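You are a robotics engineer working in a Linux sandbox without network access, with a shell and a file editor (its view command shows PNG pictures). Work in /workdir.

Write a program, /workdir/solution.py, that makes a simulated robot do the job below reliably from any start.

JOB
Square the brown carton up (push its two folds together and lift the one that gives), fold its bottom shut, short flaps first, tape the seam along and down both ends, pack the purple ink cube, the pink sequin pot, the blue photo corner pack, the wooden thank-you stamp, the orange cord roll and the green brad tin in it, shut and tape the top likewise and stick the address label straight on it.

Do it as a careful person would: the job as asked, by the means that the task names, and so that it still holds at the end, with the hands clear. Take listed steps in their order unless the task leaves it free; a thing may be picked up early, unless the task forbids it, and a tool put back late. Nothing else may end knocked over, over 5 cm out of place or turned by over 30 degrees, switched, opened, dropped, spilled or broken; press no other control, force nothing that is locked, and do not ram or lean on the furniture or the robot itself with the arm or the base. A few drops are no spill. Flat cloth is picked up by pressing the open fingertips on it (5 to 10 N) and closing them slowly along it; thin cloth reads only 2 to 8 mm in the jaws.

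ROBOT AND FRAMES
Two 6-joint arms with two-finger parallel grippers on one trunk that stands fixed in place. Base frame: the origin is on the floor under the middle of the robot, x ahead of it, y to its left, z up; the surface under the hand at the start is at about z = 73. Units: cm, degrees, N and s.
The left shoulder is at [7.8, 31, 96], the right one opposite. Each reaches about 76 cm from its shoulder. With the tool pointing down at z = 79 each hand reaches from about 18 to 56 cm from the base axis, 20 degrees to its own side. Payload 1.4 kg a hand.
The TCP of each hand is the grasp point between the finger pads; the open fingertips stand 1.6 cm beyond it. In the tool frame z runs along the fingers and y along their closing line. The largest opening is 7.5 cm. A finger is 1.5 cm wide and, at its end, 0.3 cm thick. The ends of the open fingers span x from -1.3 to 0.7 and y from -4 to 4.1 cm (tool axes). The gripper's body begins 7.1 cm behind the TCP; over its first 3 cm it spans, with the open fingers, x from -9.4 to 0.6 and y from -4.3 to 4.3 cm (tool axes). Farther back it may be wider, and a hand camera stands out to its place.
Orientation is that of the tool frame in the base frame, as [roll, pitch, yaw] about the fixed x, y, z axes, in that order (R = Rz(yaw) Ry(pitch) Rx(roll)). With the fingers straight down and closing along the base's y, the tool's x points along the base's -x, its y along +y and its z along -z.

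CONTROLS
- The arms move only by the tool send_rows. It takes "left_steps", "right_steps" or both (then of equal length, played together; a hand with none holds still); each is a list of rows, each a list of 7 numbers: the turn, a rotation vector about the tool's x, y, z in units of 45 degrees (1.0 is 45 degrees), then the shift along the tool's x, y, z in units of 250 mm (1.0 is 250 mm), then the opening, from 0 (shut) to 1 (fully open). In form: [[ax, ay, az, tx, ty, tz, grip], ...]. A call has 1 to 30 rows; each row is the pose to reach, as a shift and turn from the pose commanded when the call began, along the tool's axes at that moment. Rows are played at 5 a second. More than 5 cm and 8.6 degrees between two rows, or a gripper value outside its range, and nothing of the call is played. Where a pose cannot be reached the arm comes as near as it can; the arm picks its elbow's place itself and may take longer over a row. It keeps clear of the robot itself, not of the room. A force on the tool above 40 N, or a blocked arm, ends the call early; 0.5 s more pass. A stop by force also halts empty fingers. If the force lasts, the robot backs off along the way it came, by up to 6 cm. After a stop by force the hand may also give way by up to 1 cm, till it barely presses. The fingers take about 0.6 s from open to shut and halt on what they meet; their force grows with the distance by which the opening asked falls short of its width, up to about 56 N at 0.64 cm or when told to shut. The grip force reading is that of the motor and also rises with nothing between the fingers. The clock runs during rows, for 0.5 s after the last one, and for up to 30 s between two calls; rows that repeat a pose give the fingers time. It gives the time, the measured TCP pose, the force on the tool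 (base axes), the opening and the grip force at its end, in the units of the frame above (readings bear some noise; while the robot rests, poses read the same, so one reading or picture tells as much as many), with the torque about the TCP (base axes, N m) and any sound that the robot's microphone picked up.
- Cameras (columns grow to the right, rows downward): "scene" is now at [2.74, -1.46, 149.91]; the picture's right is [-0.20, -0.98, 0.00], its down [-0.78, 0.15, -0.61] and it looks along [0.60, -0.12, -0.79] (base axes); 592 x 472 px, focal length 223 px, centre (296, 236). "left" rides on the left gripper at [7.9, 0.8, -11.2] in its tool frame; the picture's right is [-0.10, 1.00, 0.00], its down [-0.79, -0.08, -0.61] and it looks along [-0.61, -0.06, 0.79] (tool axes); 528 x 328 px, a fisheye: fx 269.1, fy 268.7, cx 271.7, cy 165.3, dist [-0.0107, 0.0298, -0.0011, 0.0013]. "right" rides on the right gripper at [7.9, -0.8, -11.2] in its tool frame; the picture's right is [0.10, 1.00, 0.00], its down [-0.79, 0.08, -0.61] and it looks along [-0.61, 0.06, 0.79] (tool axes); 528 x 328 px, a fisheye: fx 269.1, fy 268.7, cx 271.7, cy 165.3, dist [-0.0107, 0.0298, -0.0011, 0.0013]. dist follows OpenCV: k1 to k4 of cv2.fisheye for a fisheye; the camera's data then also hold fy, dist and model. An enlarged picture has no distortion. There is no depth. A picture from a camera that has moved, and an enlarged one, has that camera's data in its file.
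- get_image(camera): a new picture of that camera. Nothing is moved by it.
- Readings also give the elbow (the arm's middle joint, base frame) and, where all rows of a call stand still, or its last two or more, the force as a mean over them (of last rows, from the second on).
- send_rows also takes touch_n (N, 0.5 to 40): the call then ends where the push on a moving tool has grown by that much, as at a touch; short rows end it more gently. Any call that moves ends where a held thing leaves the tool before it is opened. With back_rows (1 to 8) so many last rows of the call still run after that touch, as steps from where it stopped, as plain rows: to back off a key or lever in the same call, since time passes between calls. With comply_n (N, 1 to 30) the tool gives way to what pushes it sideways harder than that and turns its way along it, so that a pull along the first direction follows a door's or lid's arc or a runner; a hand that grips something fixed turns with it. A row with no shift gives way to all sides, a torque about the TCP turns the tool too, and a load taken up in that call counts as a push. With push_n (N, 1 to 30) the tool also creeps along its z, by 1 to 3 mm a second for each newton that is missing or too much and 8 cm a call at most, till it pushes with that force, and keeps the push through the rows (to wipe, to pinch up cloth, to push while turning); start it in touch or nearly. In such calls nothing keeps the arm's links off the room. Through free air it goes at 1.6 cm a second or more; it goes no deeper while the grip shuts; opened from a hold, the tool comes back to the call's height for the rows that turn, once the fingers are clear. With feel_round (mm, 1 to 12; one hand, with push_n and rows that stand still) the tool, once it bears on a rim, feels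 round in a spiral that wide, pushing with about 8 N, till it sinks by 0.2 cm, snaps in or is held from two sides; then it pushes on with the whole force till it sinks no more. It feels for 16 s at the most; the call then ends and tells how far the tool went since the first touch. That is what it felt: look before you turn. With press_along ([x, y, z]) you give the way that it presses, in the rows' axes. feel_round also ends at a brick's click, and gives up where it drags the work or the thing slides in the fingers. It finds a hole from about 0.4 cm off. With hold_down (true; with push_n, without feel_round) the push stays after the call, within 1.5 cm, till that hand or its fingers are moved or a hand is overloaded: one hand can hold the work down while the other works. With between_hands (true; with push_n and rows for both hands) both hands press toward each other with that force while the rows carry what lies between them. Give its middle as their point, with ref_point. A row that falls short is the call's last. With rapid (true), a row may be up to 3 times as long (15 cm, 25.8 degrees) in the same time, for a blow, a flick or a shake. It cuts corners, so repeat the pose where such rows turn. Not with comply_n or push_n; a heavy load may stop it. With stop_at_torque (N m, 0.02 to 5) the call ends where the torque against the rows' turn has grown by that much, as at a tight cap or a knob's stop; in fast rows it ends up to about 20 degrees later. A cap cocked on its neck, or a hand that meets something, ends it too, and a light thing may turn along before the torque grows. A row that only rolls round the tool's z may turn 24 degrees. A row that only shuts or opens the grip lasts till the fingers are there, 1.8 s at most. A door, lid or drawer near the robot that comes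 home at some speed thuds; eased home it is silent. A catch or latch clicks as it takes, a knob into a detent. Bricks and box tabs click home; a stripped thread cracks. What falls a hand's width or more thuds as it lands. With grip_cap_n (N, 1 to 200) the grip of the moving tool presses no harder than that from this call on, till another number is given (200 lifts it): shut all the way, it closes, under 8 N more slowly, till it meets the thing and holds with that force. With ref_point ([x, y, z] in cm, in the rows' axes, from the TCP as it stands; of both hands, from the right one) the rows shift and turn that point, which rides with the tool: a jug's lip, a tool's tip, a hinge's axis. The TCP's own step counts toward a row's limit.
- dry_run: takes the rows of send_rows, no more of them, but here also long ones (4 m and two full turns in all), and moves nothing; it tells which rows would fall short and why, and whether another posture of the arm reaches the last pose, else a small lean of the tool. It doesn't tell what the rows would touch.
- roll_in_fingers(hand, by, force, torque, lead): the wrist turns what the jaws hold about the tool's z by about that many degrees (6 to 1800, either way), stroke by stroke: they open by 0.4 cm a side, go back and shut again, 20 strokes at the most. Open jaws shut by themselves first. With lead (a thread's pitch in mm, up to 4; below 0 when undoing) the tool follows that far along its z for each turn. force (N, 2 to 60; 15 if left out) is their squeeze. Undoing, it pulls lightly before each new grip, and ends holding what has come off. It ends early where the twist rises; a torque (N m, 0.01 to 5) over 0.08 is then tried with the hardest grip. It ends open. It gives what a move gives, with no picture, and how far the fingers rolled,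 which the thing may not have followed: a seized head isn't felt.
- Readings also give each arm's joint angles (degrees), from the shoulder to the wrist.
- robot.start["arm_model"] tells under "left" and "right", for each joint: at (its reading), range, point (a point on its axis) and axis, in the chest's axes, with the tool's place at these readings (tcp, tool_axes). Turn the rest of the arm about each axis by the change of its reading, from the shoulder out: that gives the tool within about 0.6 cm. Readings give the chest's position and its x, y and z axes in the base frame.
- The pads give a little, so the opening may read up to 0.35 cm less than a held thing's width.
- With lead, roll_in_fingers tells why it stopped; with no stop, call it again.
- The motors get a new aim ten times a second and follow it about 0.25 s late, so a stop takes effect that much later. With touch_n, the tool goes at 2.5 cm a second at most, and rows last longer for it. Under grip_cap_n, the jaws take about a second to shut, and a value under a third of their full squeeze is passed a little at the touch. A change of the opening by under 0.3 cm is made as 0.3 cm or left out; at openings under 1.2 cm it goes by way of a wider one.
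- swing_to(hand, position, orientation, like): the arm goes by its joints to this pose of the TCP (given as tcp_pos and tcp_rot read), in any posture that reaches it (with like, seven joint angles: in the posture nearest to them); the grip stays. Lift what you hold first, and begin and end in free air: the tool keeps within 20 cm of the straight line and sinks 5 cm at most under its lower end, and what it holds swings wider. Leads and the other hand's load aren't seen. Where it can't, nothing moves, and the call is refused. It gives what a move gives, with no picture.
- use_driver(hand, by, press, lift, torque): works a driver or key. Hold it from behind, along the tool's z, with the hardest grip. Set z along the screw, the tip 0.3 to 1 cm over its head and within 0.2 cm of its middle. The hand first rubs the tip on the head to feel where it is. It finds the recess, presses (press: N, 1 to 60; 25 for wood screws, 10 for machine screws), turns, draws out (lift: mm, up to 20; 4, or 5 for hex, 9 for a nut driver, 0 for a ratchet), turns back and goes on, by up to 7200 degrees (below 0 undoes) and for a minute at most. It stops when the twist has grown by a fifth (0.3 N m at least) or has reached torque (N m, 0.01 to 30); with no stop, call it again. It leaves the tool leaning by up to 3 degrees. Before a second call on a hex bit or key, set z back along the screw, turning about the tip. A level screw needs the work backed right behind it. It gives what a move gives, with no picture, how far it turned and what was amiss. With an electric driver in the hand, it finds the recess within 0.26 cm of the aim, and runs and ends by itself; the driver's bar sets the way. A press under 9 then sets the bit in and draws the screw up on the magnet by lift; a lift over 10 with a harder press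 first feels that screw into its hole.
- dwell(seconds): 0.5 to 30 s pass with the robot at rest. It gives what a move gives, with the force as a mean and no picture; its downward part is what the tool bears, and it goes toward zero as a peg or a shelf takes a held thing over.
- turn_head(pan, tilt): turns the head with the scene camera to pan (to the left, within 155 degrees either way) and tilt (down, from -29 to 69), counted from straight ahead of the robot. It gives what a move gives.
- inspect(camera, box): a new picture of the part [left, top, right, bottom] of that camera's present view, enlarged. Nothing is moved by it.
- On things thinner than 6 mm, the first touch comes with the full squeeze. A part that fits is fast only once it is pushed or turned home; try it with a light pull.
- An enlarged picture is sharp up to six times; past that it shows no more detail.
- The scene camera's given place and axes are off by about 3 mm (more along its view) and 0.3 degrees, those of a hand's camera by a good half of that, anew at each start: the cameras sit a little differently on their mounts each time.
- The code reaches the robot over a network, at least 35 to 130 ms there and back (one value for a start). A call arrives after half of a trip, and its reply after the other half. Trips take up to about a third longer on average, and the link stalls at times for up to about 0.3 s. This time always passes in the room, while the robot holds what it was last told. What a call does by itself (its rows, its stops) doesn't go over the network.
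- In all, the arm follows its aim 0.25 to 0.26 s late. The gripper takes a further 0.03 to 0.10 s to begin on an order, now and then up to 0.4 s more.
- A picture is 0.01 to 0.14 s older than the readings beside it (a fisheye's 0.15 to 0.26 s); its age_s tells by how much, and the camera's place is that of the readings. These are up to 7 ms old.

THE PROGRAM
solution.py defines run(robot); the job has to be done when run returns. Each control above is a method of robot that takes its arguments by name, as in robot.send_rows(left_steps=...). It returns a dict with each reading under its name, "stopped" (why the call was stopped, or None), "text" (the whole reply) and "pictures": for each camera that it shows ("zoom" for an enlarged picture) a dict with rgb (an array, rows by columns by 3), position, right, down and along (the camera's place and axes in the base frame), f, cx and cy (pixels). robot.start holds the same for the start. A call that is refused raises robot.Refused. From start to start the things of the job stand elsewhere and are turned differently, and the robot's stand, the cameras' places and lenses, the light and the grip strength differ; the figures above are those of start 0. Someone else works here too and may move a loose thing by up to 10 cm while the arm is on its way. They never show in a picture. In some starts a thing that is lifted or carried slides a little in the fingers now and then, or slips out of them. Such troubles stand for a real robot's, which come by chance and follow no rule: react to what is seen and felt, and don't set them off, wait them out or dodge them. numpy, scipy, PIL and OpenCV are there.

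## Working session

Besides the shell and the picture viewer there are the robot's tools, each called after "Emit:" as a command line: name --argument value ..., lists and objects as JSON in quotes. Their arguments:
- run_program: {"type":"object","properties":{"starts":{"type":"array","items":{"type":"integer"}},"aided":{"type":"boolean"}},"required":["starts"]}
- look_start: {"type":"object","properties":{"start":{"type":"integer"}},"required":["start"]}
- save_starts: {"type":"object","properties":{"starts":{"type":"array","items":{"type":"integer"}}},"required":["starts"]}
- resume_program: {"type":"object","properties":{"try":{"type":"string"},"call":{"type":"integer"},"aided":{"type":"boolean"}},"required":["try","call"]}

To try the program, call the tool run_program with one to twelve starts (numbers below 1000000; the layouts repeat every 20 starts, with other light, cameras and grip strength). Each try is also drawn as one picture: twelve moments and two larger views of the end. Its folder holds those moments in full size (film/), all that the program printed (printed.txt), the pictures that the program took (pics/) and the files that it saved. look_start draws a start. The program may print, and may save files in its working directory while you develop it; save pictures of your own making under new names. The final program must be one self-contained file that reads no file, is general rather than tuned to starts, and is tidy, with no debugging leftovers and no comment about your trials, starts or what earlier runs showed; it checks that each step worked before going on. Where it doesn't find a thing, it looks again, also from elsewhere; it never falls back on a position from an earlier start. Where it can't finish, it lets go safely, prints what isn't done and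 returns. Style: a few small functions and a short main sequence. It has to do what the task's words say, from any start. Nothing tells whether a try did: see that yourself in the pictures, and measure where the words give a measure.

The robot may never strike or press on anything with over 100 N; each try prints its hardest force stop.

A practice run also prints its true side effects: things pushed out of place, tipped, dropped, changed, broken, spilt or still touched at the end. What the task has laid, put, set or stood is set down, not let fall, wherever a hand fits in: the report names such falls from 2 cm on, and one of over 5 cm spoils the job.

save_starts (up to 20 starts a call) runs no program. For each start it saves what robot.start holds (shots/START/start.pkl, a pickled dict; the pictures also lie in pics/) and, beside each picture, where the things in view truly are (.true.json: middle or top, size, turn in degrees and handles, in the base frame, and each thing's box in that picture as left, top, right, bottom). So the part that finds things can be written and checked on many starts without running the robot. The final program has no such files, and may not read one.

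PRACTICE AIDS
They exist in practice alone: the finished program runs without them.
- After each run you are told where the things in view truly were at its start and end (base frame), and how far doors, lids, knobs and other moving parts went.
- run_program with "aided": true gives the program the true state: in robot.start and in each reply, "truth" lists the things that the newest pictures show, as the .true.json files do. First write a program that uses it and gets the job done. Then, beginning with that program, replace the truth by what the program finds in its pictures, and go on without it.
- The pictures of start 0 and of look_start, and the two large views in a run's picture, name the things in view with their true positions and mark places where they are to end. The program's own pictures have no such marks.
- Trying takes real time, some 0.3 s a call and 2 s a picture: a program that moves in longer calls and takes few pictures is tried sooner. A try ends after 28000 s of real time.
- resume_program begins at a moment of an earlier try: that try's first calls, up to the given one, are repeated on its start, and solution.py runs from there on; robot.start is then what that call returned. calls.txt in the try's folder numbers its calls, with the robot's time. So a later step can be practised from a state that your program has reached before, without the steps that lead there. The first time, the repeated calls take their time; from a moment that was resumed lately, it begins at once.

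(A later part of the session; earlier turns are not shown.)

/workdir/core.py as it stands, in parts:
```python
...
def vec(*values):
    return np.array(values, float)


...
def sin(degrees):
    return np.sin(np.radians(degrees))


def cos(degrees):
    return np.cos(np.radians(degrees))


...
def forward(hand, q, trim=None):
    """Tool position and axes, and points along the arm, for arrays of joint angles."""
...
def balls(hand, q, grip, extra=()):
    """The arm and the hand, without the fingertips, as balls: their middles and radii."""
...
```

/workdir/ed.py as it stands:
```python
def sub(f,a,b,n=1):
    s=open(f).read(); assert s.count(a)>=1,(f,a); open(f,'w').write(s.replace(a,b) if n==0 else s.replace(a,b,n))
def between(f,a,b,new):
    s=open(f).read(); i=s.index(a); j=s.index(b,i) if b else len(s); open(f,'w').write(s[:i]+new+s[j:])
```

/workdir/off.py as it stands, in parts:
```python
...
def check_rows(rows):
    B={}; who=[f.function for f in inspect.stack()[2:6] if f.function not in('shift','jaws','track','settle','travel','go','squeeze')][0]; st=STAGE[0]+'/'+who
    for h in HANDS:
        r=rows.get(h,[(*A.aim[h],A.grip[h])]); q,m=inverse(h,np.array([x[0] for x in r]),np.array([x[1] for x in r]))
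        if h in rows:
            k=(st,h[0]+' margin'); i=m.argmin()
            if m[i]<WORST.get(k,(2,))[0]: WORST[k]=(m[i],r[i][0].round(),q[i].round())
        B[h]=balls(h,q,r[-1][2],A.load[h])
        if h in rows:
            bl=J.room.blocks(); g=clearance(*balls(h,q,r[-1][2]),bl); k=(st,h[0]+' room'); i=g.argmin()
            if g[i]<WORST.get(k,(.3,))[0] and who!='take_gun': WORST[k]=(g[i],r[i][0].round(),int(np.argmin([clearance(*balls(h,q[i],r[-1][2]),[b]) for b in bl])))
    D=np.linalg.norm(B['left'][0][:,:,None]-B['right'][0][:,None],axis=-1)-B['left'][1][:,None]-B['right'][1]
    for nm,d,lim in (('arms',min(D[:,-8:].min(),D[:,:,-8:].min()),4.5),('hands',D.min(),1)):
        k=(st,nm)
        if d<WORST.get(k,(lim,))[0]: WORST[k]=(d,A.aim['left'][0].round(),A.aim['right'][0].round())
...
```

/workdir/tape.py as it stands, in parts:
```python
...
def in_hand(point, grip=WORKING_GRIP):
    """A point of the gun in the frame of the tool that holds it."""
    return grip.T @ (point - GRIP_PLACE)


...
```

```bash
cd /workdir && cat items.py label.py cal.py aid.py
```

```text
from tape import *


# ---------------------------------------------------------------- packing

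Item = collections.namedtuple("Item", "name size round hue chroma")
ITEMS = (Item("purple ink cube", vec(3.4, 3.4, 2.4), False, 302, 40), Item("pink sequin pot", vec(4, 4, 2.8), True, 322, 20),
         Item("blue photo corner pack", vec(3.4, 4.4, 2.6), False, 277, 42), Item("wooden stamp", vec(3.4, 4.6, 2.6), False, 80, 7),
         Item("orange cord roll", vec(4, 4, 3), True, 52, 28), Item("green brad tin", vec(4.2, 4.2, 2.2), True, 155, 25))


def find_item(picture, item, guess, spread, blocks=()):
    """(x, y, yaw) of an item near the guess and outside the blocks, from its outline and hue, and how well these fit."""
    rgb = cv2.GaussianBlur(picture["rgb"].astype(np.float32), (0, 0), .8) / 255
    light, a, b = cv2.cvtColor(rgb, cv2.COLOR_RGB2LAB).transpose(2, 0, 1)
    colour = a + 1j * b
    grey = colour[(light > 25) & (np.abs(colour) < 14)]
    colour = (colour - np.median(grey.real) - 1j * np.median(grey.imag)) * np.exp(-1j * np.radians(item.hue))
    likeness = np.clip(2 * colour.real / item.chroma - .8, 0, 1) * np.exp(-(colour.imag / (np.abs(colour) / 6 + 3)) ** 2)
    outward = ring() if item.round else np.repeat(vec(-X, Y, X, -Y), 6, 0)
    along = 0 if item.round else np.cross(Z, outward) * np.tile(np.linspace(-.8, .8, 6), 4)[:, None]
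    outline = (outward + along) * item.size / 2

    def score(poses, coarseness):
        turns, feet = rot(Z, -poses[:, 2]), poses * (1, 1, 0) + (TABLE + .2) * Z
        points, normals = feet[:, None] + outline @ turns, outward @ turns
        sight = unit(picture["position"] - points)
        points += ((sight * normals).sum(-1, keepdims=True) < 0) * item.size[2] * Z
        across = unit(np.cross(np.cross(Z, normals), sight)) * np.sign(sight[..., 2:]) * .8 * coarseness
        inner, outer = (project(picture, points + s * across) for s in (-1, 1))
        steps = [(sample(image, inner) - sample(image, outer)) / size for image, size in ((light, 25), (a, 14), (b, 14))]
        hue = (sample(likeness, inner) - sample(likeness, outer)).mean(1)
        return (np.tanh(np.linalg.norm(steps, axis=0)).mean(1) + hue) / 2 - (clearance(feet[:, None], 1, blocks) < 0 if blocks else 0)

    return search(score, vec(*guess[:2], 0), (spread, spread, 90), int(2000 + 400 * spread), 14)


def locate_item(job, item, guess):
    """Look for the item near the guess, then all over the table; (x, y, yaw), or None."""
    elsewhere = [*job.carton.blocks(), block(job.room.gun[0], (14, 7, 5), job.room.gun[1])]
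    for middle, spread in ((guess, 13), (vec(job.room.edge + 16, 12), 24), (vec(job.room.edge + 16, -28), 24)):
        picture = job.eye.look(corners(vec(*middle[:2], TABLE), (spread + 3, spread + 3, 2)))
        place, fit = find_item(picture, item, middle, spread, elsewhere)
        note(item.name, place, fit * 100, thing(item.name.split()[0]))
        if fit > .46:
            return place
    return None


def round_item(job, item, place, turn, pitch):
    """A hand's poses above a standing item and with the fingertips round it."""
    tray, half, across, _ = job.room.tray
    top = vec(*place[:2], TABLE + item.size[2])
    top[2] += .4 * (np.abs((top - tray) @ across)[:2] < half[:2] + 1).all()
    p, axes = placed(top - Z, tool(place[2] + turn, 0, pitch), vec(-.5, 0, .9))
    return [(p + 5 * Z, axes), (p, axes)]


def wide_for(width):
    return min(1.0, (width + 2.6) / 7.5)


def best_grasp(job, hand, item, place):
    """The turn and the pitch with which the hand best takes the item, and how hard that is."""
    def poses(*grasp):
        return round_item(job, item, place, *grasp)

    grip, blocks = wide_for(item.size[1]), job.blocks()
    grasp = easiest(hand, (range(-180, 180, 15 if item.round else 90), range(-10, 41 if hand == "left" else 21, 5)), poses, grip, blocks,
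                    lambda turn, pitch: abs(pitch) / 2 + (not item.round and turn % 180 == 0) * 8 * (item.size[1] - item.size[0]))
    return grasp, hardship(hand, [poses(*grasp)], grip, blocks)[0]


def hand_view(arms, hand, box):
    picture = arms.call("inspect", camera=hand, box=box)["pictures"]["zoom"]
    return carried(picture, arms.read_pose(hand), arms.pose(hand))


def take_item(job, hand, item, place):
    """Hover over the item, see it by the hand's camera, grip and lift it; its middle and axes in the hand, or None."""
    arms, grip = job.arms, wide_for(item.size[1])
    (turn, pitch), _ = best_grasp(job, hand, item, place)
    above, _ = round_item(job, item, place, turn, pitch)
    job.travel(hand, above, grip)
    arms.settle({hand: above}, .4)
    picture = hand_view(arms, hand, [130, 20, 410, 300])
    seen, fit = find_item(picture, item, place, 4)
    note("hover", seen, fit * 100, thing(item.name.split()[0]))
    keep("item", picture, item.name, place)
    if fit < .42:
        return None
    seen[2] = place[2] + (0 if item.round else wrap(seen[2] - place[2], 90))
    above, (p, axes) = round_item(job, item, seen, turn, pitch)
    sag = arms.aim[hand][0] - arms.pose(hand)[0]
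    arms.play({hand: [(above[0] + sag - 2 * Z, axes)]}, 1.5)
    if arms.play({hand: [(p + sag, axes)]}, touch_n=9):
        arms.settle({hand: (p, axes)}, .25)
        arms.play({hand: [(*arms.aim[hand], 0)] * 7}, grip_cap_n=22)
    arms.shift(1.5, **{hand: 5 * Z})
    note("took", arms.opening(hand), thing(item.name.split()[0]))
    if arms.holds(hand):
        middle = (vec(*seen[:2], p[2] + 1 - item.size[2] / 2 - .9) - p) @ axes
        arms.load[hand] = [(*middle, 2.8)]
        return middle, axes.T @ rot(Z, seen[2])
    return None


def set_item(job, hand, item, held, spot, axes, height, slack=1.2):
    """From this height, lower the held item until it stands on the spot, let go and rise; whether it was set there."""
    arms, (middle, turned) = job.arms, held
    p = spot - (axes @ middle - np.abs(axes @ turned)[2] @ item.size / 2 * Z) * Z
    job.travel(hand, (p + height * Z, axes), 0)
    arms.settle({hand: (p + height * Z, axes)}, .2)
    above = arms.aim[hand]
    if arms.holds(hand):
        arms.play({hand: [(above[0] - (height + 1.5) * Z, axes)]}, touch_n=6)
        note("set", arms.pose(hand)[0] - p, arms.force(hand), thing(item.name.split()[0]), brief())
    arrived = arms.holds(hand) and arms.pose(hand)[0][2] < p[2] + slack
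    if arrived:
        arms.jaws(**{hand: (arms.opening(hand) + 1.2) / 7.5})
    arms.shift(1, **{hand: 3 * Z})
    arms.play({hand: [above]}, 2)
    note("left it", thing(item.name.split()[0]), *extra(arms.reading))
    if not arms.holds(hand):
        arms.load[hand] = ()
    return arrived


def put_aside(job, hand, item, held):
    """Set the held item on a free place of the table from which the right hand takes it easily; that place."""
    spots = list(itertools.product(np.arange(max(28, job.room.edge + 4.5), job.room.edge + 20, 2.5), range(-11, 11)))
    blocks, yaws = job.blocks(), range(-180, 180, 15)
    spots = np.array([spot for spot in spots if clearance(vec((*spot, TABLE)), 3, blocks[1:]) > .6] or spots)
    places = [(*spot, yaw) for spot in spots for yaw in yaws]

    def setting(x, y, yaw):
        return [(vec(x, y, TABLE + z), rot(Z, yaw) @ held[1].T) for z in (2, 7)]

    taking = hardship("right", [round_item(job, item, place, 0, 5) for place in places], .95, blocks).reshape(len(spots), -1, 1 if item.round else 6)
    costs = hardship(hand, [setting(*place) for place in places], .75, blocks).reshape(taking.shape) + taking.min(1, keepdims=True)
    x, y, yaw = places[np.argmin(costs + np.linalg.norm(spots - (6, 30), axis=1)[:, None, None] / 3)]
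    note("aside", x, y, yaw, costs.min())
    set_item(job, hand, item, held, vec(x, y, TABLE), setting(x, y, yaw)[0][1], 5, 4)
    return vec(x, y, yaw)


def put_in(job, item, held, slot):
    """Set the held item on the carton's floor, near the far wall or the near one, or else in the middle; whether it is there."""
    for (x, y), slack in ((slot, 1.2), ((1, .5), 4)):
        axes = job.carton.axes @ rot(Y, -20 if x > 2 else -4 - 6 * (x > 0)) @ rot(X, y * 3.6) @ tool(roll=90 * np.sign(y))
        if set_item(job, "right", item, held, job.carton.at(x, y, .8), axes, 20, slack):
            return True
        if not job.arms.holds("right"):
            return lies_inside(job, item)
    put_aside(job, "right", item, held)
    return False


def lies_inside(job, item):
    """Whether the right hand's camera sees the item on the carton's floor."""
    carton = job.carton
    job.travel("right", (carton.at(1, -4, 22), carton.axes @ rot(X, -20) @ tool(roll=-90)), 1)
    (x, y, _), fit = find_item(hand_view(job.arms, "right", [60, 0, 480, 328]), item, carton.foot, 10)
    note("inside", x, y, fit * 100, thing(item.name.split()[0]))
    return fit > .42 and (np.abs((vec(x, y, 0) - carton.foot) @ carton.axes)[:2] < (WIDE / 2, LONG / 2)).all()


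def pack(job, item, slot):
    """Bring the item into the carton, by way of the left hand if the right one does not reach it."""
    place = job.room.tray[0]
    for _ in range(8):
        place = locate_item(job, item, place)
        if place is None:
            break
        hand = "left" if best_grasp(job, "right", item, place)[1] > 20 else "right"
        if hand == "right":
            job.locate(job.carton)
        held = take_item(job, hand, item, place)
        if held and hand == "left":
            place = put_aside(job, hand, item, held)
        elif held and put_in(job, item, held, slot):
            return
        job.park(hand)
    if not lies_inside(job, item):
        raise Failed(f"the {item.name} is not packed")


SLOTS = (3.2, 6.3), (-1.5, -6.3), (-1.5, 3.8), (3.2, -3.8), (3.2, 1.2), (-1.5, -1.2)
from items import *


# ---------------------------------------------------------------- the label

LABEL, PINCHED = vec(11.4, 7.6, 0), 1.7
LABEL_LINE = -3.2


def take_label(job):
    """Pinch the label's free end and peel it off its feeder; the axes of that end in the hand."""
    arms, (middle, along) = job.arms, job.room.label
    picture = job.eye.look(corners(middle, (18, 18, 2)))
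    middle, along = job.room.label = find_label(picture, vec(*middle[:2], heading(along @ X)), (11, 11, 20))

    def poses(slope, twist):
        axes = along @ tool(twist, 0, 90 - slope, -90)
        return [placed(middle + along @ vec(PINCHED - LABEL[0] / 2 - back, 0, z), axes, TIP) for back, z in ((4, 0), (0, 0), (4, 8))]

    slope, twist = easiest("left", ((15, 20, 25, 30, 35), (0, -10, -20)), poses, .45, job.blocks(), lambda slope, twist: slope - twist)
    before, at, lifted = poses(slope, twist)
    job.travel("left", before, .45)
    arms.settle({"left": before})
    arms.shift(1, left=at[0] - before[0])
    arms.jaws(left=0)
    note("pinched", thing("address"), arms.point("left", TIP), arms.force("left"))
    arms.shift(1, left=lifted[0] - at[0])
    note("lifted", thing("address"), arms.point("left", TIP))
    return at[1].T @ along @ rot(Z, twist) @ rot(Y, slope) @ rot(Z, -twist)


def find_held_label(job, axes):
    """The far end and the axes of the label that hangs from the left fingers with about these axes, or None."""
    pinch, steps = job.arms.point("left", TIP), np.linspace(0, 1, 12)[:, None]
    length = LABEL[0] - PINCHED
    picture = job.eye.look(corners(pinch + axes @ X * length / 2, (9, 9, 5)))
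    coolness = -shades(picture)[1] / .15
    outlines = [(coolness, vec(1, s * LABEL[1] / 2, 0) + steps * (length - 1.5) * X, s * Y[None]) for s in (1, -1)]
    outlines.append((coolness, vec(length, -3.4, 0) + steps * 6.8 * Y, X[None]))
    pinch, axes, fit = fit_pose(picture, outlines, pinch, axes, (2.5, 2.5, .3, 12, 12, 12))
    note("held label", pinch + axes @ X * (length - 5.7), heading(axes @ X), heading(axes @ Y) - 90, np.degrees(np.arccos(axes[2, 2])), thing("address"))
    return (pinch + axes @ X * length, axes) if fit > .4 else None


def lay_label(job, held):
    """Touch the top with the label's far end and lower the pinched one; whether there was a label in the hand."""
    arms, carton = job.arms, job.carton
    along, goal = carton.axes @ rot(Z, -90), carton.at(LABEL_LINE, -LABEL[0] / 2, carton.top)
    above = placed(goal + along @ vec(-7.2, 0, 9.3), along @ rot(Y, 27) @ held.T, TIP)
    job.travel("left", (above[0] + 4 * Z, above[1]), 0)
    arms.shift(1.5, left=-4 * Z)
    arms.settle({"left": above})
    seen = find_held_label(job, along @ rot(Y, 43))
    if seen:
        end, label = seen
        turn = rot(Z, carton.yaw - heading(label @ Y))
        (p, axes), pinch = arms.aim["left"], arms.point("left", TIP)
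        span, hand = turn @ (pinch - end) @ along, turn @ (p - pinch)
        first = heading(vec(-span[0], span[2]))
        arc = [goal + hand + along @ rot(Y, slope - first) @ span for slope in np.linspace(first, 5, 6)]
        arms.play({"left": [(p, turn @ axes) for p in [arc[0] + 2 * Z] + arc]}, .8)
        note("laid", thing("address"), goal - 5.7 * along @ X, heading(along @ X), arms.force("left"), arms.point("left", TIP) - goal)
    return bool(seen)


def press_label(job):
    """Hold the label down with a right fingertip while the left hand lets go; then press it on all along."""
    arms, carton = job.arms, job.carton

    def poses(lean, pitch):
        return [placed(carton.at(LABEL_LINE, y, carton.top + 3), tool(carton.yaw, lean, pitch), TIP) for y in (0, -4.4, 4.4)]

    above = poses(*easiest("right", ((35, 25), (0, 8, 16, 24)), poses, 0, job.blocks(), lambda lean, pitch: pitch / 3 - lean))[0]
    job.travel("right", above, 0)
    arms.settle({"right": (above[0] - 1.5 * Z, above[1])})
    arms.touch_down("right", CORNER)
    arms.shift(right=-.5 * Z)
    note("pressed", thing("address"), arms.force("right"))
    arms.jaws(left=.15)
    arms.shift(.6, left=carton.axes @ vec(0, 4.5, 2.2))
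    note("let go", thing("address"), arms.force("left"))
    job.park("left")
    p, axes = arms.aim["right"]
    dabs = [(p + carton.axes @ vec(0, y, z), axes) for y in (0, 2.2, 4.4, -2.2, -4.4) for z in (3.5, 1, 0, 0, 0, 3.5)]
    arms.play({"right": dabs[4:]}, 1.5)
    job.park("right")


def stick_label(job):
    job.locate(job.carton)
    for _ in range(3):
        if lay_label(job, take_label(job)):
            break
        job.arms.jaws(left=.3)
        job.park("left")
    else:
        raise Failed("the label does not come off its feeder")
    press_label(job)
    job.locate(job.carton)
    carton = job.carton
    middle = carton.at(LABEL_LINE, 0, carton.top)
    picture = job.eye.look(corners(middle, (12, 14, 1)))
    place, fit = find_rectangle(picture, -shades(picture)[1] / .15, middle[2], LABEL[:2] / 2, vec(*middle[:2], carton.yaw - 90), (4, 4, 20))
    note("label", place, fit * 100, thing("address"))
    if fit < .4 or abs(place[2] - carton.yaw + 90) > 8:
        raise Failed("the label is not straight on the top")
from label import *


# ---------------------------------------------------------------- learning where the hands truly are

GRAIN = .15
Mark = collections.namedtuple("Mark", "point axes patch doubt")


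def flattened(picture, middle, axes, half):
    """What the picture shows of a rectangle in the plane of the axes' x and y."""
    x, y = (np.arange(-int(size / GRAIN), int(size / GRAIN) + 1) * GRAIN for size in half)
    pixels = project(picture, middle + x[:, None] * axes[:, 0] + y[:, None, None] * axes[:, 1])
    return np.sqrt(np.float32(cv2.remap(cv2.GaussianBlur(picture["rgb"], (0, 0), .7), np.float32(pixels), None, cv2.INTER_LINEAR)))


def landmarks(job):
    """Telling patches of the card, the label, the flat carton and the items, as the head camera sees them."""
    room, marks = job.room, []

    def mark(picture, point, axes, doubt):
        marks.append(Mark(point, axes, flattened(picture, point, axes, (2, 2)), doubt * unit(point - picture["position"])))

    middle, _, axes, _ = room.card
    for middle, axes, half, count, doubt in ((middle - 2 * axes @ X, axes[:, [1, 2, 0]], (19, 12), 24, .7), (*room.label, (5.7, 3.8), 8, .15),
                                             (job.carton.at(0, -7.5, 1), job.carton.axes, (13.5, 19.5), 10, .4)):
        picture = job.eye.look(corners(middle, vec(*half, 0) + 3, axes))
        green = flattened(picture, middle, axes, half)[..., 1].copy()
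        for pixel in cv2.goodFeaturesToTrack(green, count, .02, 17, blockSize=9)[:, 0]:
            mark(picture, middle + axes[:, :2] @ (pixel * GRAIN - half), axes, doubt)
    picture = job.eye.look(corners(room.tray[0], (14, 14, 3)))
    for item in ITEMS:
        (x, y, _), _ = find_item(picture, item, room.tray[0], 11)
        mark(picture, vec(x, y, TABLE + .4 + item.size[2]), np.eye(3), .15)
    return marks


def sighting(picture, mark, doubt):
    """The pixel that shows the mark, within `doubt` radians of where it is expected, or None."""
    sight = mark.point - picture["position"]
    if unit(sight) @ picture["along"] < .5 or abs(unit(sight) @ mark.axes[:, 2]) < .35:
        return None
    reach = 2 + doubt * np.linalg.norm(sight)
    likeness = cv2.matchTemplate(flattened(picture, mark.point, mark.axes, (reach, reach)), mark.patch, cv2.TM_CCOEFF_NORMED)
    _, best, _, place = cv2.minMaxLoc(likeness)
    return project(picture, mark.point + mark.axes[:, :2] @ (vec(*place) - len(likeness) // 2) * GRAIN) if best > .72 else None


def survey_postures(job, hand, marks):
    """Very different postures near the work, in which the hand's camera faces many marks."""
    q = np.random.default_rng(0).uniform((-25, 5, 30, -10, 25, -108), (68, 80, 130, 80, 150, 108), (30000, 6))
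    p, axes, _ = forward(hand, q)
    near = (np.abs(p - (job.room.edge / 2 + 29, -8 + 12 * SIDE[hand], TABLE + 15)) < (12, 20, 7)).all(1)
    q, p, axes = q[near], p[near], axes[near]
    sights = unit(np.array([mark.point for mark in marks]) - (p + axes @ vec(7.9, 0, -11.2))[:, None]) @ axes
    facing = (sights @ unit(vec(-.45, 0, .89)) > .72) & (sights @ vec(-.79, 0, -.61) < .3)
    good = (facing.sum(1) > 11) & (inverse(hand, p, axes)[1] > 8) & (clearance(*balls(hand, q, 1), job.blocks()) > 5)
    q, chosen = q[good], [0]
    for _ in range(12):
        chosen.append(np.argmax(np.linalg.norm((q[:, None] - q[chosen]) * (1, 1, 1, 1, 1, .6), axis=-1).min(1)))
    return sorted(q[chosen[1:]], key=lambda q: q[5])


def fit_trim(hand, views, marks):
    """The trim that makes the hand camera's views (pose as read, picture) agree with the marks."""
    q = np.array([inverse(hand, *pose, AS_READ)[0] for pose, _ in views])
    camera, spread = carried(views[0][1], views[0][0], (0, np.eye(3))), vec(*[1] * 3, *[4] * 3, *[1.5] * 3, *[.17] * 6)
    points, doubts = (np.array([getattr(mark, name) for mark in marks]) for name in ("point", "doubt"))
    unknowns = np.zeros(15 + len(marks))

    def mounts(unknowns):
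        (p, axes, _), error = forward(hand, q, unknowns[:9] * spread[:9]), unknowns[9:15] * spread[9:]
        return p + axes @ error[:3], axes @ Rotation.from_rotvec(error[3:], degrees=True).as_matrix()

    def misses(unknowns):
        p, axes = mounts(unknowns)
        seen = np.einsum("ni,nij->nj", (points + doubts * unknowns[15:, None])[which] - p[view], axes[view])
        return project(camera, seen) - pixels

    def errors(unknowns):
        miss = misses(unknowns)
        return np.r_[(miss / (1 + (miss ** 2).sum(1, keepdims=True) / (doubt * 50) ** 2) ** .45).ravel() / 1.5, unknowns]

    for doubt in (.2, .08, .04):
        pictures = [carried(picture, pose, mount) for (pose, picture), *mount in zip(views, *mounts(unknowns))]
        found = [(i, j, pixel) for i, picture in enumerate(pictures) for j, mark in enumerate(marks)
                 if (pixel := sighting(picture, mark, doubt)) is not None]
        if len(found) < 30:
            raise Failed(f"the {hand} camera does not see the table")
        view, which, pixels = map(np.array, zip(*found))
        unknowns = optimize.least_squares(errors, unknowns, max_nfev=30).x
    note("trim", hand, unknowns[:15] * spread, len(found), "good", np.bincount(view, np.linalg.norm(misses(unknowns), axis=1) < 2.5), np.median(np.linalg.norm(misses(unknowns), axis=1)))
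    return unknowns[:9] * spread[:9]


def calibrate(job):
    """The joints read some degrees wrong: find out by how much, from what the hands' cameras see."""
    arms, marks = job.arms, landmarks(job)
    for hand in HANDS:
        views = []
        for q in survey_postures(job, hand, marks):
            job.travel(hand, forward(hand, q)[:2], 1)
            arms.call("dwell", seconds=.5)
            views.append((arms.read_pose(hand), arms.call("get_image", camera=hand)["pictures"][hand]))
        trim = fit_trim(hand, views, marks)
        arms.aim[hand], TRIM[hand] = retrimmed(hand, arms.aim[hand], TRIM[hand], trim), trim
        job.park(hand)
from core import *
import glob, os, re, json, pickle, time
T0=time.time(); SPENT={}
np.set_printoptions(precision=2, suppress=True, linewidth=170)
CALLS=[0]
def note(*a):
    with open('log.txt','a') as f: print(f'[{CALLS[0]}]', *[(np.round(x,1) if isinstance(x,(float,np.ndarray)) else x) for x in a],file=f)
def check_rows(rows):
    for h,r in rows.items():
        q,m=inverse(h,np.array([x[0] for x in r]),np.array([x[1] for x in r]))
        if m[1:].min()<.4: note('REACH',h,m.argmin(),len(m),r[m.argmin()][0],q[m.argmin()].round())
_call=Arms.call
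TRUTH={}
AIMS={}; LAST={}
def _c(self,name,**k):
    t=time.time(); r=_call(self,name,**k); CALLS[0]+=1; SPENT[name]=SPENT.get(name,0)+time.time()-t
    if r.get('stopped') or 'out of reach' in r.get('text',''): AIMS[CALLS[0]]=({h:self.pose(h) for h in HANDS},dict(self.grip))
    else: AIMS[CALLS[0]]=(dict(self.aim),dict(self.grip))
    j=LAST.get('job')
    if j and hasattr(j,'carton'): c=j.carton; AIMS[CALLS[0]]+=(pickle.dumps(((*c.foot[:2],c.yaw,c.stance,c.flaps,c.skew),j.room.__dict__,self.load,{k:v for k,v in j.__dict__.items() if k not in('arms','eye','room','carton')})),dict(TRIM))
    if j and hasattr(j,'carton') and not os.path.exists('whole.pkl'): pickle.dump(j.eye.whole,open('whole.pkl','wb'))
    if name!='send_rows' or CALLS[0]%5==0: pickle.dump(AIMS,open('aims.pkl','wb'))
    snd=[l for l in r.get('text','').splitlines() if l.startswith('heard') and 'rip' not in l]
    if snd: note('SOUND',*snd)
    if r.get('truth'): TRUTH.update({t['name']:t for t in r['truth']}); TRUTH['_now']={t['name']:t for t in r['truth']}
    return r
Arms.call=_c
def start_no(): return int(re.findall(r'start(\d+)',os.getcwd())[-1])
def state(tag=''):
    s=[]
    for k,t in TRUTH.get('_now',{}).items():
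        if 'carton' in k:
            n=''.join(w[0] for w in k.split()[2:]) or 'C'
            if n=='i': pass
            elif 'now' in t:
                if abs(t['now'])>1.5 and n not in('bw','rw','lw'): s.append(f"{n}={t['now']:.0f}")
            else: s.append(f"C{t['centre']} yaw{t['yaw']:.0f} tilt{t['tilt']}")
    note(tag,' '.join(s),'w',wall_angle())
def show(arms,tag,*hands,at=np.zeros(3)):
    for h in hands or HANDS:
        p,R=arms.pose(h); pc,Rc=arms.aim[h]
        note(tag,h[0],arms.point(h,at),'err',p-pc,'rerr',Rotation.from_matrix(R@Rc.T).as_rotvec(degrees=True),'F',arms.force(h),'o',arms.opening(h))
def wall_angle():
    T=TRUTH.get('_now',{})
    for k in ('left','right'):
        if f'brown carton {k} wall' in T: return T[f'brown carton {k} wall']['now']
    return 180-T['brown carton back wall']['now'] if 'brown carton back wall' in T else 90.0
def extra(r):
    return [l for l in r['text'].split('\n') if not re.match(r'(time_s|left|right|chest|head pan|truth|stops so|\s*$|\s*[\[{])',l)]
def true_gun(t,guess):
    c,h=vec(*t['centre']),vec(*t['handles'][0])
    def res(v):
        R=Rotation.from_rotvec(v).as_matrix()@guess
        return np.r_[(R@vec(-9.2,-1.7,0)-(h-c))*10,wrap(heading(R@X)-t['yaw'])*np.linalg.norm(R[:2,0])*2,np.degrees(np.arccos(R[2,2]))-t['tilt'],v*3]
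    R=Rotation.from_rotvec(optimize.least_squares(res,np.zeros(3)).x).as_matrix()@guess
    return c-R@vec(0,0,2.9),R
STAGE=['']
def stage(name): STAGE[0]=name; note(f'==== {name} wall {time.time()-T0:.0f} cpu {time.process_time():.0f}')
```

```bash
cd /workdir && python3 - <<'E'
from ed import *
sub('off.py',"B[h]=balls(h,q,r[-1][2],A.load[h])","B[h]=balls(h,q,r[-1][2]); Q[h]=q")
sub('off.py',"B={}; who","B={}; Q={}; who")
sub('off.py',"    for nm,d,lim in (('arms',min(D[:,-8:].min(),D[:,:,-8:].min()),4.5),('hands',D.min(),1)):","""    dg=9
    if len(A.load['right'])==4:
        p,R,_=forward('right',Q['right']); gp=np.array([in_hand(vec(3.7+2.8*cos(a),.85+2.8*sin(a),2.85),J.gun_grip) for a in range(0,360,45)]+[in_hand(vec(x,y,2.85),J.gun_grip) for x,y in((13.5,-4.5),(11,-3),(-10,-1.7),(-14,-1.7))])
        gp=p[:,None]+np.einsum('tij,kj->tki',R,gp); dg=(np.linalg.norm(B['left'][0][:,:,None]-gp[:,None],axis=-1)-B['left'][1][:,None]-3).min()
    for nm,d,lim in (('arms',min(D[:,-8:].min(),D[:,:,-8:].min()),4.5),('hands',D.min(),3),('gun',dg,2)):""")
E
python3 off.py 0 1 9 2 | grep -E "==|steady|arms|hands|gun "
```

```text
== layout 0 edge 37.05 flat [ 55.84 -20.14] 5 fit 0.95
   13tape/steady: easiest l (8.5, -80.0, 28.0, -60.0) m44 g1.2
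   31tape/steady: easiest l (8.5, -110.0, 36.0, -180.0) m19 g1.3
   8fold_short_flaps/fold_short_flaps hands 1.6 [44. -7. 87.] [ 48. -22.  87.]
   10fold_and_tape/fold_long_flaps hands 2.7 [ 53. -10.  98.] [ 43. -25.  98.]
   11hold/release hands 2.7 [ 48. -13.  92.] [ 47. -23.  92.]
   26fold_short_flaps/fold_short_flaps hands 1.6 [45. -8. 85.] [ 48. -21.  85.]
   28fold_and_tape/fold_long_flaps hands 2.7 [ 50. -13.  88.] [ 46. -23.  89.]
== layout 1 edge 25.8 flat [ 40.96 -13.44] -15 fit 0.68
   13tape/steady: easiest l (8.5, -70.0, 36.0, -60.0) m61 g1.6
   31tape/steady: easiest l (8.5, -90.0, 44.0, -30.0) m53 g1.6
   8fold_short_flaps/fold_short_flaps hands 1.6 [41. -9. 93.] [ 41. -22.  93.]
   10fold_and_tape/fold_long_flaps hands 2.7 [ 43. -13.  95.] [ 40. -23.  95.]
   11hold/release hands 2.8 [ 42. -13.  92.] [ 41. -23.  92.]
   13tape/tape_seam gun 1.6 [40. -4. 88.] [ 27.   1. 104.]
   13tape/release gun 1.7 [40. -4. 88.] [ 27.   1. 113.]
   26fold_short_flaps/fold_short_flaps hands 1.7 [41. -9. 85.] [ 41. -22.  85.]
   31tape/tape_seam gun 1.6 [40. -5. 82.] [27.  1. 97.]
   31tape/release gun 1.6 [40. -5. 82.] [ 27.   1. 106.]
== layout 9 edge 32.3 flat [ 55.59 -14.65] -22 fit 0.94
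   13tape/steady: easiest l (8.5, -110.0, 36.0, -150.0) m32 g1.5
   31tape/steady: easiest l (8.5, -90.0, 36.0, -60.0) m45 g1.6
   8fold_short_flaps/fold_short_flaps hands 1.6 [41. -7. 87.] [ 41. -24.  87.]
   10fold_and_tape/fold_long_flaps hands 2.7 [ 44. -13.  95.] [ 41. -23.  95.]
   11hold/release hands 2.8 [ 44. -13.  92.] [ 42. -23.  92.]
   26fold_short_flaps/fold_short_flaps hands 1.7 [41. -9. 85.] [ 41. -22.  85.]
== layout 2 edge 36.8 flat [ 54.1  -15.22] -8 fit 0.96
   13tape/steady: easiest l (8.5, -80.0, 28.0, -60.0) m44 g1.2
   31tape/steady: easiest l (8.5, -110.0, 36.0, -180.0) m19 g1.3
   8fold_short_flaps/fold_short_flaps hands 1.6 [45. -8. 93.] [ 48. -21.  93.]
   10fold_and_tape/fold_long_flaps hands 2.7 [ 52. -10.  98.] [ 43. -25.  98.]
   11hold/release hands 2.7 [ 48. -13.  92.] [ 47. -23.  92.]
   26fold_short_flaps/fold_short_flaps hands 1.6 [45. -8. 85.] [ 48. -21.  85.]
   28fold_and_tape/fold_long_flaps hands 2.7 [ 49. -13.  88.] [ 46. -23.  89.]
```

Emit:
run_program --starts '[1,5,9,17]' --aided true

```text
start 1: the program ran to its end; ended at 383 s after 166 calls; force stops 0; side effects: none; picture: runs/100_start1/film.png
truly, at the start (base frame, cm): brown carton middle [41.7, -12.7, 73.2], turned -106.0 degrees; purple ink cube middle [35.2, 30.9, 74.6], turned -102.0 degrees; brown carton inside top [37.4, -11.5, 80.8], turned -106.0 degrees; pink sequin pot middle [34.1, 23.4, 74.8], turned -97.0 degrees; blue photo corner pack middle [33.0, 15.9, 74.7], turned -101.0 degrees; wooden thank-you stamp middle [42.7, 29.8, 74.7], turned -96.0 degrees; orange cord roll middle [41.6, 22.3, 74.9], turned -100.0 degrees; green brad tin middle [40.5, 14.8, 74.5], turned -95.0 degrees; address label middle [55.6, 11.2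, 80.5], turned -80.0 degrees; brown carton left bottom flap middle [34.5, -7.0, 73.8], turned to 0.0 degrees (shut 90.0, open 0.0); brown carton front bottom flap middle [33.2, -10.2, 73.2], turned to 0.0 degrees (shut 90.0, open 0.0); brown carton left wall middle [42.7, -9.3, 73.8], turned to 2.0 degrees (shut 90.0, open 0.0); brown carton back bottom flap middle [29.0, -24.6, 74.1], turned to 0.0 degrees (shut 90.0, open 0.0); supplies tray middle [37.9, 22.8, 73.5], turned -98.0 degrees; brown carton back wall middle [37.5, -27.1, 74.1], turned to 178.0 degrees (shut 90.0, open 0.0); brown carton left top flap middle [50.8, -11.7, 73.8], turned to 0.0 degrees (shut 90.0, open 0.0)
truly, at the end (base frame, cm): brown carton middle [39.8, -19.9, 73.6], turned -106.0 degrees; purple ink cube middle [35.2, 30.9, 74.6], turned -102.0 degrees; brown carton inside top [35.4, -18.9, 81.2], turned -106.0 degrees; pink sequin pot middle [34.1, 23.4, 74.8], turned -97.0 degrees; blue photo corner pack middle [33.0, 15.9, 74.7], turned -101.0 degrees; wooden thank-you stamp middle [42.7, 29.8, 74.7], turned -96.0 degrees; orange cord roll middle [41.6, 22.3, 74.9], turned -100.0 degrees; green brad tin middle [40.5, 14.8, 74.5], turned -95.0 degrees; address label middle [55.6, 11.2, 80.5], turned -80.0 degrees; window handle middle [39.4, 52.9, 110.7], turned to 0.0 degrees (shut 0.0, open 90.0); supplies tray middle [37.9, 22.8, 73.5], turned -98.0 degrees; brown carton back bottom flap middle [27.2, -32.0, 73.9], turned to 0.0 degrees (shut 90.0, open 0.0); brown carton back wall middle [35.7, -34.3, 73.9], turned to 178.0 degrees (shut 90.0, open 0.0); brown carton back top flap middle [44.3, -36.7, 73.9], turned to 0.4 degrees (shut 90.0, open 0.0); teal tape gun middle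 [46.3, -50.8, 76.0], turned 2.0 degrees
truly, parts that move: brown carton left bottom flap turns from 90 (shut) to 0 (open) degrees: 0 at the start, 0 to 0 on the way, 0 at the end; brown carton front bottom flap turns from 90 (shut) to 0 (open) degrees: 0 at the start, 0 to 0 on the way, 0 at the end; brown carton left wall turns from 90 (shut) to 0 (open) degrees: 2 at the start, 2 to 2 on the way, 2 at the end; brown carton back bottom flap turns from 90 (shut) to 0 (open) degrees: 0 at the start, 0 to 0 on the way, 0 at the end; brown carton back wall turns from 90 (shut) to 0 (open) degrees: 178 at the start, 178 to 178 on the way, 178 at the end; brown carton left top flap turns from 90 (shut) to 0 (open) degrees: 0 at the start, 0 to 0 on the way, 0 at the end; brown carton front top flap turns from 90 (shut) to 0 (open) degrees: 0 at the start, 0 to 0 on the way, 0 at the end; window handle turns from 0 (shut) to 90 (open) degrees: 0 at the start, 0 to 0 on the way, 0 at the end
A setback in square_up: the carton is not in view
A setback in stand_up: an arm does not get through
A setback in stand_up: an arm does not get through
A setback in stand_up: an arm does not get through
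A setback in stand_up: an arm does not get through
Stopped, because the carton is not in view. Not done: square the carton up; shut and tape the bottom; turn the carton over; pack the items; shut and tape the top; stick the label on; put the tape gun back
calls 166 wall 532 cpu 19

start 5: the program ran to its end; ended at 243 s after 107 calls; force stops 0; side effects: none; picture: runs/100_start5/film.png
truly, at the start (base frame, cm): brown carton middle [50.6, -16.7, 73.2], turned -88.0 degrees; purple ink cube middle [35.7, 21.6, 74.6], turned -92.0 degrees; brown carton inside top [46.2, -16.8, 80.8], turned -88.0 degrees; pink sequin pot middle [36.0, 14.0, 74.8], turned -87.0 degrees; blue photo corner pack middle [36.3, 6.4, 74.7], turned -91.0 degrees; wooden thank-you stamp middle [43.3, 21.9, 74.7], turned -86.0 degrees; orange cord roll middle [43.6, 14.3, 74.9], turned -90.0 degrees; green brad tin middle [43.9, 6.7, 74.5], turned -85.0 degrees; address label middle [55.5, 11.8, 80.5], turned -79.0 degrees; window handle middle [39.4, 52.9, 110.7], turned to 0.0 degrees (shut 0.0, open 90.0); brown carton left bottom flap middle [42.0, -13.5, 73.8], turned to 0.0 degrees (shut 90.0, open 0.0); brown carton front bottom flap middle [41.7, -17.0, 73.2], turned to 0.0 degrees (shut 90.0, open 0.0); brown carton back bottom flap middle [42.2, -32.0, 74.1], turned to 0.0 degrees (shut 90.0, open 0.0); brown carton left wall middle [50.5, -13.2, 73.8], turned to 2.0 degrees (shut 90.0, open 0.0); brown carton back wall middle [51.1, -31.7, 74.1], turned to 178.0 degrees (shut 90.0, open 0.0); brown carton left top flap middle [59.0, -12.9, 73.8], turned to 0.0 degrees (shut 90.0, open 0.0)
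truly, at the end (base frame, cm): brown carton middle [50.6, -16.7, 73.2], turned -88.0 degrees; purple ink cube middle [35.7, 21.6, 74.6], turned -92.0 degrees; brown carton inside top [46.2, -16.8, 80.8], turned -88.0 degrees; pink sequin pot middle [36.0, 14.0, 74.8], turned -87.0 degrees; blue photo corner pack middle [36.3, 6.4, 74.7], turned -91.0 degrees; wooden thank-you stamp middle [43.3, 21.9, 74.7], turned -86.0 degrees; orange cord roll middle [43.6, 14.3, 74.9], turned -90.0 degrees; green brad tin middle [43.9, 6.7, 74.5], turned -85.0 degrees; address label middle [55.5, 11.8, 80.5], turned -79.0 degrees; teal tape gun middle [34.6, -64.4, 75.9], turned 25.0 degrees; supplies tray middle [39.8, 14.1, 73.5], turned -88.0 degrees; brown carton right bottom flap middle [42.7, -35.5, 73.4], turned to -0.0 degrees (shut 90.0, open 0.0); brown carton back bottom flap middle [42.2, -32.0, 74.1], turned to 0.0 degrees (shut 90.0, open 0.0)
truly, parts that move: window handle turns from 0 (shut) to 90 (open) degrees: 0 at the start, 0 to 0 on the way, 0 at the end; brown carton left bottom flap turns from 90 (shut) to 0 (open) degrees: 0 at the start, 0 to 0 on the way, 0 at the end; brown carton front bottom flap turns from 90 (shut) to 0 (open) degrees: 0 at the start, 0 to 0 on the way, 0 at the end; brown carton back bottom flap turns from 90 (shut) to 0 (open) degrees: 0 at the start, 0 to 0 on the way, 0 at the end; brown carton left wall turns from 90 (shut) to 0 (open) degrees: 2 at the start, 2 to 2 on the way, 2 at the end; brown carton back wall turns from 90 (shut) to 0 (open) degrees: 178 at the start, 178 to 178 on the way, 178 at the end; brown carton left top flap turns from 90 (shut) to 0 (open) degrees: 0 at the start, 0 to 0 on the way, 0 at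 the end; brown carton front top flap turns from 90 (shut) to 0 (open) degrees: 0 at the start, 0 to 0 on the way, 0 at the end
Stopped, because the tape gun is not in view. Not done: find the things; square the carton up; shut and tape the bottom; turn the carton over; pack the items; shut and tape the top; stick the label on; put the tape gun back
calls 107 wall 352 cpu 11

start 9: the program ran to its end; ended at 1393 s after 645 calls; force stops 0; side effects: none; picture: runs/100_start9/film.png
truly, at the start (base frame, cm): purple ink cube middle [40.5, 21.8, 74.6], turned -109.0 degrees; brown carton inside top [51.0, -12.4, 80.8], turned -112.0 degrees; pink sequin pot middle [38.5, 14.4, 74.8], turned -104.0 degrees; blue photo corner pack middle [36.5, 7.1, 74.7], turned -108.0 degrees; wooden thank-you stamp middle [47.8, 19.8, 74.7], turned -103.0 degrees; orange cord roll middle [45.8, 12.4, 74.9], turned -107.0 degrees; green brad tin middle [43.9, 5.1, 74.5], turned -102.0 degrees; address label middle [59.2, 7.5, 80.5], turned -95.0 degrees; brown carton back bottom flap middle [41.3, -24.6, 74.1], turned to 0.0 degrees (shut 90.0, open 0.0); brown carton right bottom flap middle [40.3, -28.0, 73.4], turned to -0.0 degrees (shut 90.0, open 0.0); brown carton front bottom flap middle [46.9, -10.7, 73.2], turned to 0.0 degrees (shut 90.0, open 0.0); brown carton back wall middle [49.5, -27.9, 74.1], turned to 178.0 degrees (shut 90.0, open 0.0); brown carton left bottom flap middle [48.6, -7.6, 73.8], turned to 0.0 degrees (shut 90.0, open 0.0); supplies tray middle [42.2, 13.4, 73.5], turned -105.0 degrees; brown carton left wall middle [56.5, -10.8, 73.8], turned to 2.0 degrees (shut 90.0, open 0.0); brown carton back top flap middle [57.8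, -31.3, 74.1], turned to 0.0 degrees (shut 90.0, open 0.0)
truly, at the end (base frame, cm): brown carton middle [50.1, -23.5, 78.2], turned -85.0 degrees; purple ink cube middle [46.4, -17.6, 74.9], turned -83.0 degrees; brown carton inside top [42.4, -24.3, 73.8], turned -85.0 degrees; pink sequin pot middle [41.8, -32.5, 75.1], turned -44.0 degrees; blue photo corner pack middle [39.3, 8.2, 74.7], turned -109.0 degrees; wooden thank-you stamp middle [47.8, 19.8, 74.7], turned -103.0 degrees; orange cord roll middle [45.9, 12.4, 74.9], turned -107.0 degrees; green brad tin middle [43.9, 5.1, 74.5], turned -102.0 degrees; address label middle [59.2, 7.5, 80.5], turned -95.0 degrees; brown carton back top flap middle [34.9, -25.6, 87.1], turned to 0.4 degrees (shut 90.0, open 0.0); brown carton right top flap middle [43.5, -35.7, 86.7], turned to 0.0 degrees (shut 90.0, open 0.0); brown carton back wall middle [34.8, -25.7, 78.2], turned to 92.6 degrees (shut 90.0, open 0.0); brown carton right wall middle [43.5, -35.7, 78.2], turned to 87.4 degrees (shut 90.0, open 0.0); supplies tray middle [42.2, 13.4, 73.5], turned -105.0 degrees; brown carton right bottom flap middle [43.0, -32.0, 73.6], turned to 89.9 degrees (shut 90.0, open 0.0); brown carton back bottom flap middle [38.6, -25.3, 73.2], turned to 90.0 degrees (shut 90.0, open 0.0)
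truly, parts that move: brown carton back bottom flap turns from 90 (shut) to 0 (open) degrees: 0 at the start, -9.9 to 90.3 on the way, 90 at the end; brown carton right bottom flap turns from 90 (shut) to 0 (open) degrees: -0 at the start, -0 to 145.7 on the way, 89.9 at the end; brown carton front bottom flap turns from 90 (shut) to 0 (open) degrees: 0 at the start, -0.7 to 90.4 on the way, 90.2 at the end; brown carton back wall turns from 90 (shut) to 0 (open) degrees: 178 at the start, 45 to 178 on the way, 92.6 at the end; brown carton left bottom flap turns from 90 (shut) to 0 (open) degrees: 0 at the start, 0 to 145.3 on the way, 89.9 at the end; brown carton left wall turns from 90 (shut) to 0 (open) degrees: 2 at the start, 2 to 135.1 on the way, 87.4 at the end; brown carton back top flap turns from 90 (shut) to 0 (open) degrees: 0 at the start, 0 to 2 on the way, 0.4 at the end; window handle turns from 0 (shut) to 90 (open) degrees: 0 at the start, 0 to 0 on the way, 0 at the end
A setback in fold_and_tape: the tape does not take on the carton's end
A setback in pack: the blue photo corner pack is not packed
A setback in pack: the blue photo corner pack is not packed
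Stopped, because the blue photo corner pack is not packed. Not done: pack the items; shut and tape the top; stick the label on; put the tape gun back
calls 645 wall 2105 cpu 41

start 17: the program ran to its end; ended at 242 s after 108 calls; force stops 0; side effects: none; picture: runs/100_start17/film.png
truly, at the start (base frame, cm): brown carton middle [35.0, -24.9, 73.2], turned -107.0 degrees; purple ink cube middle [29.6, 1.9, 74.6], turned 64.0 degrees; brown carton inside top [30.8, -23.6, 80.8], turned -107.0 degrees; pink sequin pot middle [32.4, 8.9, 74.8], turned 69.0 degrees; blue photo corner pack middle [35.3, 16.0, 74.7], turned 65.0 degrees; wooden thank-you stamp middle [22.5, 4.8, 74.7], turned 70.0 degrees; orange cord roll middle [25.4, 11.8, 74.9], turned 66.0 degrees; green brad tin middle [28.3, 18.9, 74.5], turned 71.0 degrees; address label middle [46.5, 9.2, 80.5], turned -98.0 degrees; supplies tray middle [28.9, 10.4, 73.5], turned 68.0 degrees; brown carton left wall middle [36.1, -21.6, 73.8], turned to 2.0 degrees (shut 90.0, open 0.0); brown carton left bottom flap middle [27.9, -19.1, 73.8], turned to 0.0 degrees (shut 90.0, open 0.0); brown carton front bottom flap middle [26.5, -22.3, 73.2], turned to 0.0 degrees (shut 90.0, open 0.0); brown carton left top flap middle [44.2, -24.1, 73.8], turned to 0.0 degrees (shut 90.0, open 0.0); brown carton front top flap middle [43.5, -27.5, 73.2], turned to 0.0 degrees (shut 90.0, open 0.0); label feeder middle [49.1, 8.9, 76.7], turned -98.0 degrees
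truly, at the end (base frame, cm): brown carton middle [35.0, -24.9, 73.2], turned -107.0 degrees; purple ink cube middle [29.6, 1.9, 74.6], turned 64.0 degrees; brown carton inside top [30.8, -23.6, 80.8], turned -107.0 degrees; pink sequin pot middle [32.4, 8.9, 74.8], turned 69.0 degrees; blue photo corner pack middle [35.3, 16.0, 74.7], turned 65.0 degrees; wooden thank-you stamp middle [22.5, 4.8, 74.7], turned 70.0 degrees; orange cord roll middle [25.4, 11.8, 74.9], turned 66.0 degrees; green brad tin middle [28.3, 18.9, 74.5], turned 71.0 degrees; address label middle [46.5, 9.2, 80.5], turned -98.0 degrees; brown carton back bottom flap middle [22.2, -36.7, 74.1], turned to 0.0 degrees (shut 90.0, open 0.0); brown carton back wall middle [30.7, -39.3, 74.1], turned to 178.0 degrees (shut 90.0, open 0.0); teal tape gun middle [28.2, -67.7, 75.9], turned 25.0 degrees; supplies tray middle [28.9, 10.4, 73.5], turned 68.0 degrees; brown carton back top flap middle [39.2, -41.9, 74.1], turned to 0.0 degrees (shut 90.0, open 0.0); brown carton front bottom flap middle [26.5, -22.3, 73.2], turned to 0.0 degrees (shut 90.0, open 0.0); brown carton left bottom flap middle [27.9, -19.1, 73.8], turned to 0.0 degrees (shut 90.0, open 0.0)
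truly, parts that move: brown carton left wall turns from 90 (shut) to 0 (open) degrees: 2 at the start, 2 to 2 on the way, 2 at the end; brown carton left bottom flap turns from 90 (shut) to 0 (open) degrees: 0 at the start, 0 to 0 on the way, 0 at the end; brown carton front bottom flap turns from 90 (shut) to 0 (open) degrees: 0 at the start, 0 to 0 on the way, 0 at the end; brown carton left top flap turns from 90 (shut) to 0 (open) degrees: 0 at the start, 0 to 0 on the way, 0 at the end; brown carton front top flap turns from 90 (shut) to 0 (open) degrees: 0 at the start, 0 to 0 on the way, 0 at the end; window handle turns from 0 (shut) to 90 (open) degrees: 0 at the start, 0 to 0 on the way, 0 at the end; brown carton back wall turns from 90 (shut) to 0 (open) degrees: 178 at the start, 178 to 178 on the way, 178 at the end; brown carton back bottom flap turns from 90 (shut) to 0 (open) degrees: 0 at the start, 0 to 0 on the way, 0 at the end
Stopped, because the tape gun is not in view. Not done: find the things; square the carton up; shut and tape the bottom; turn the carton over; pack the items; shut and tape the top; stick the label on; put the tape gun back
calls 108 wall 354 cpu 10
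```

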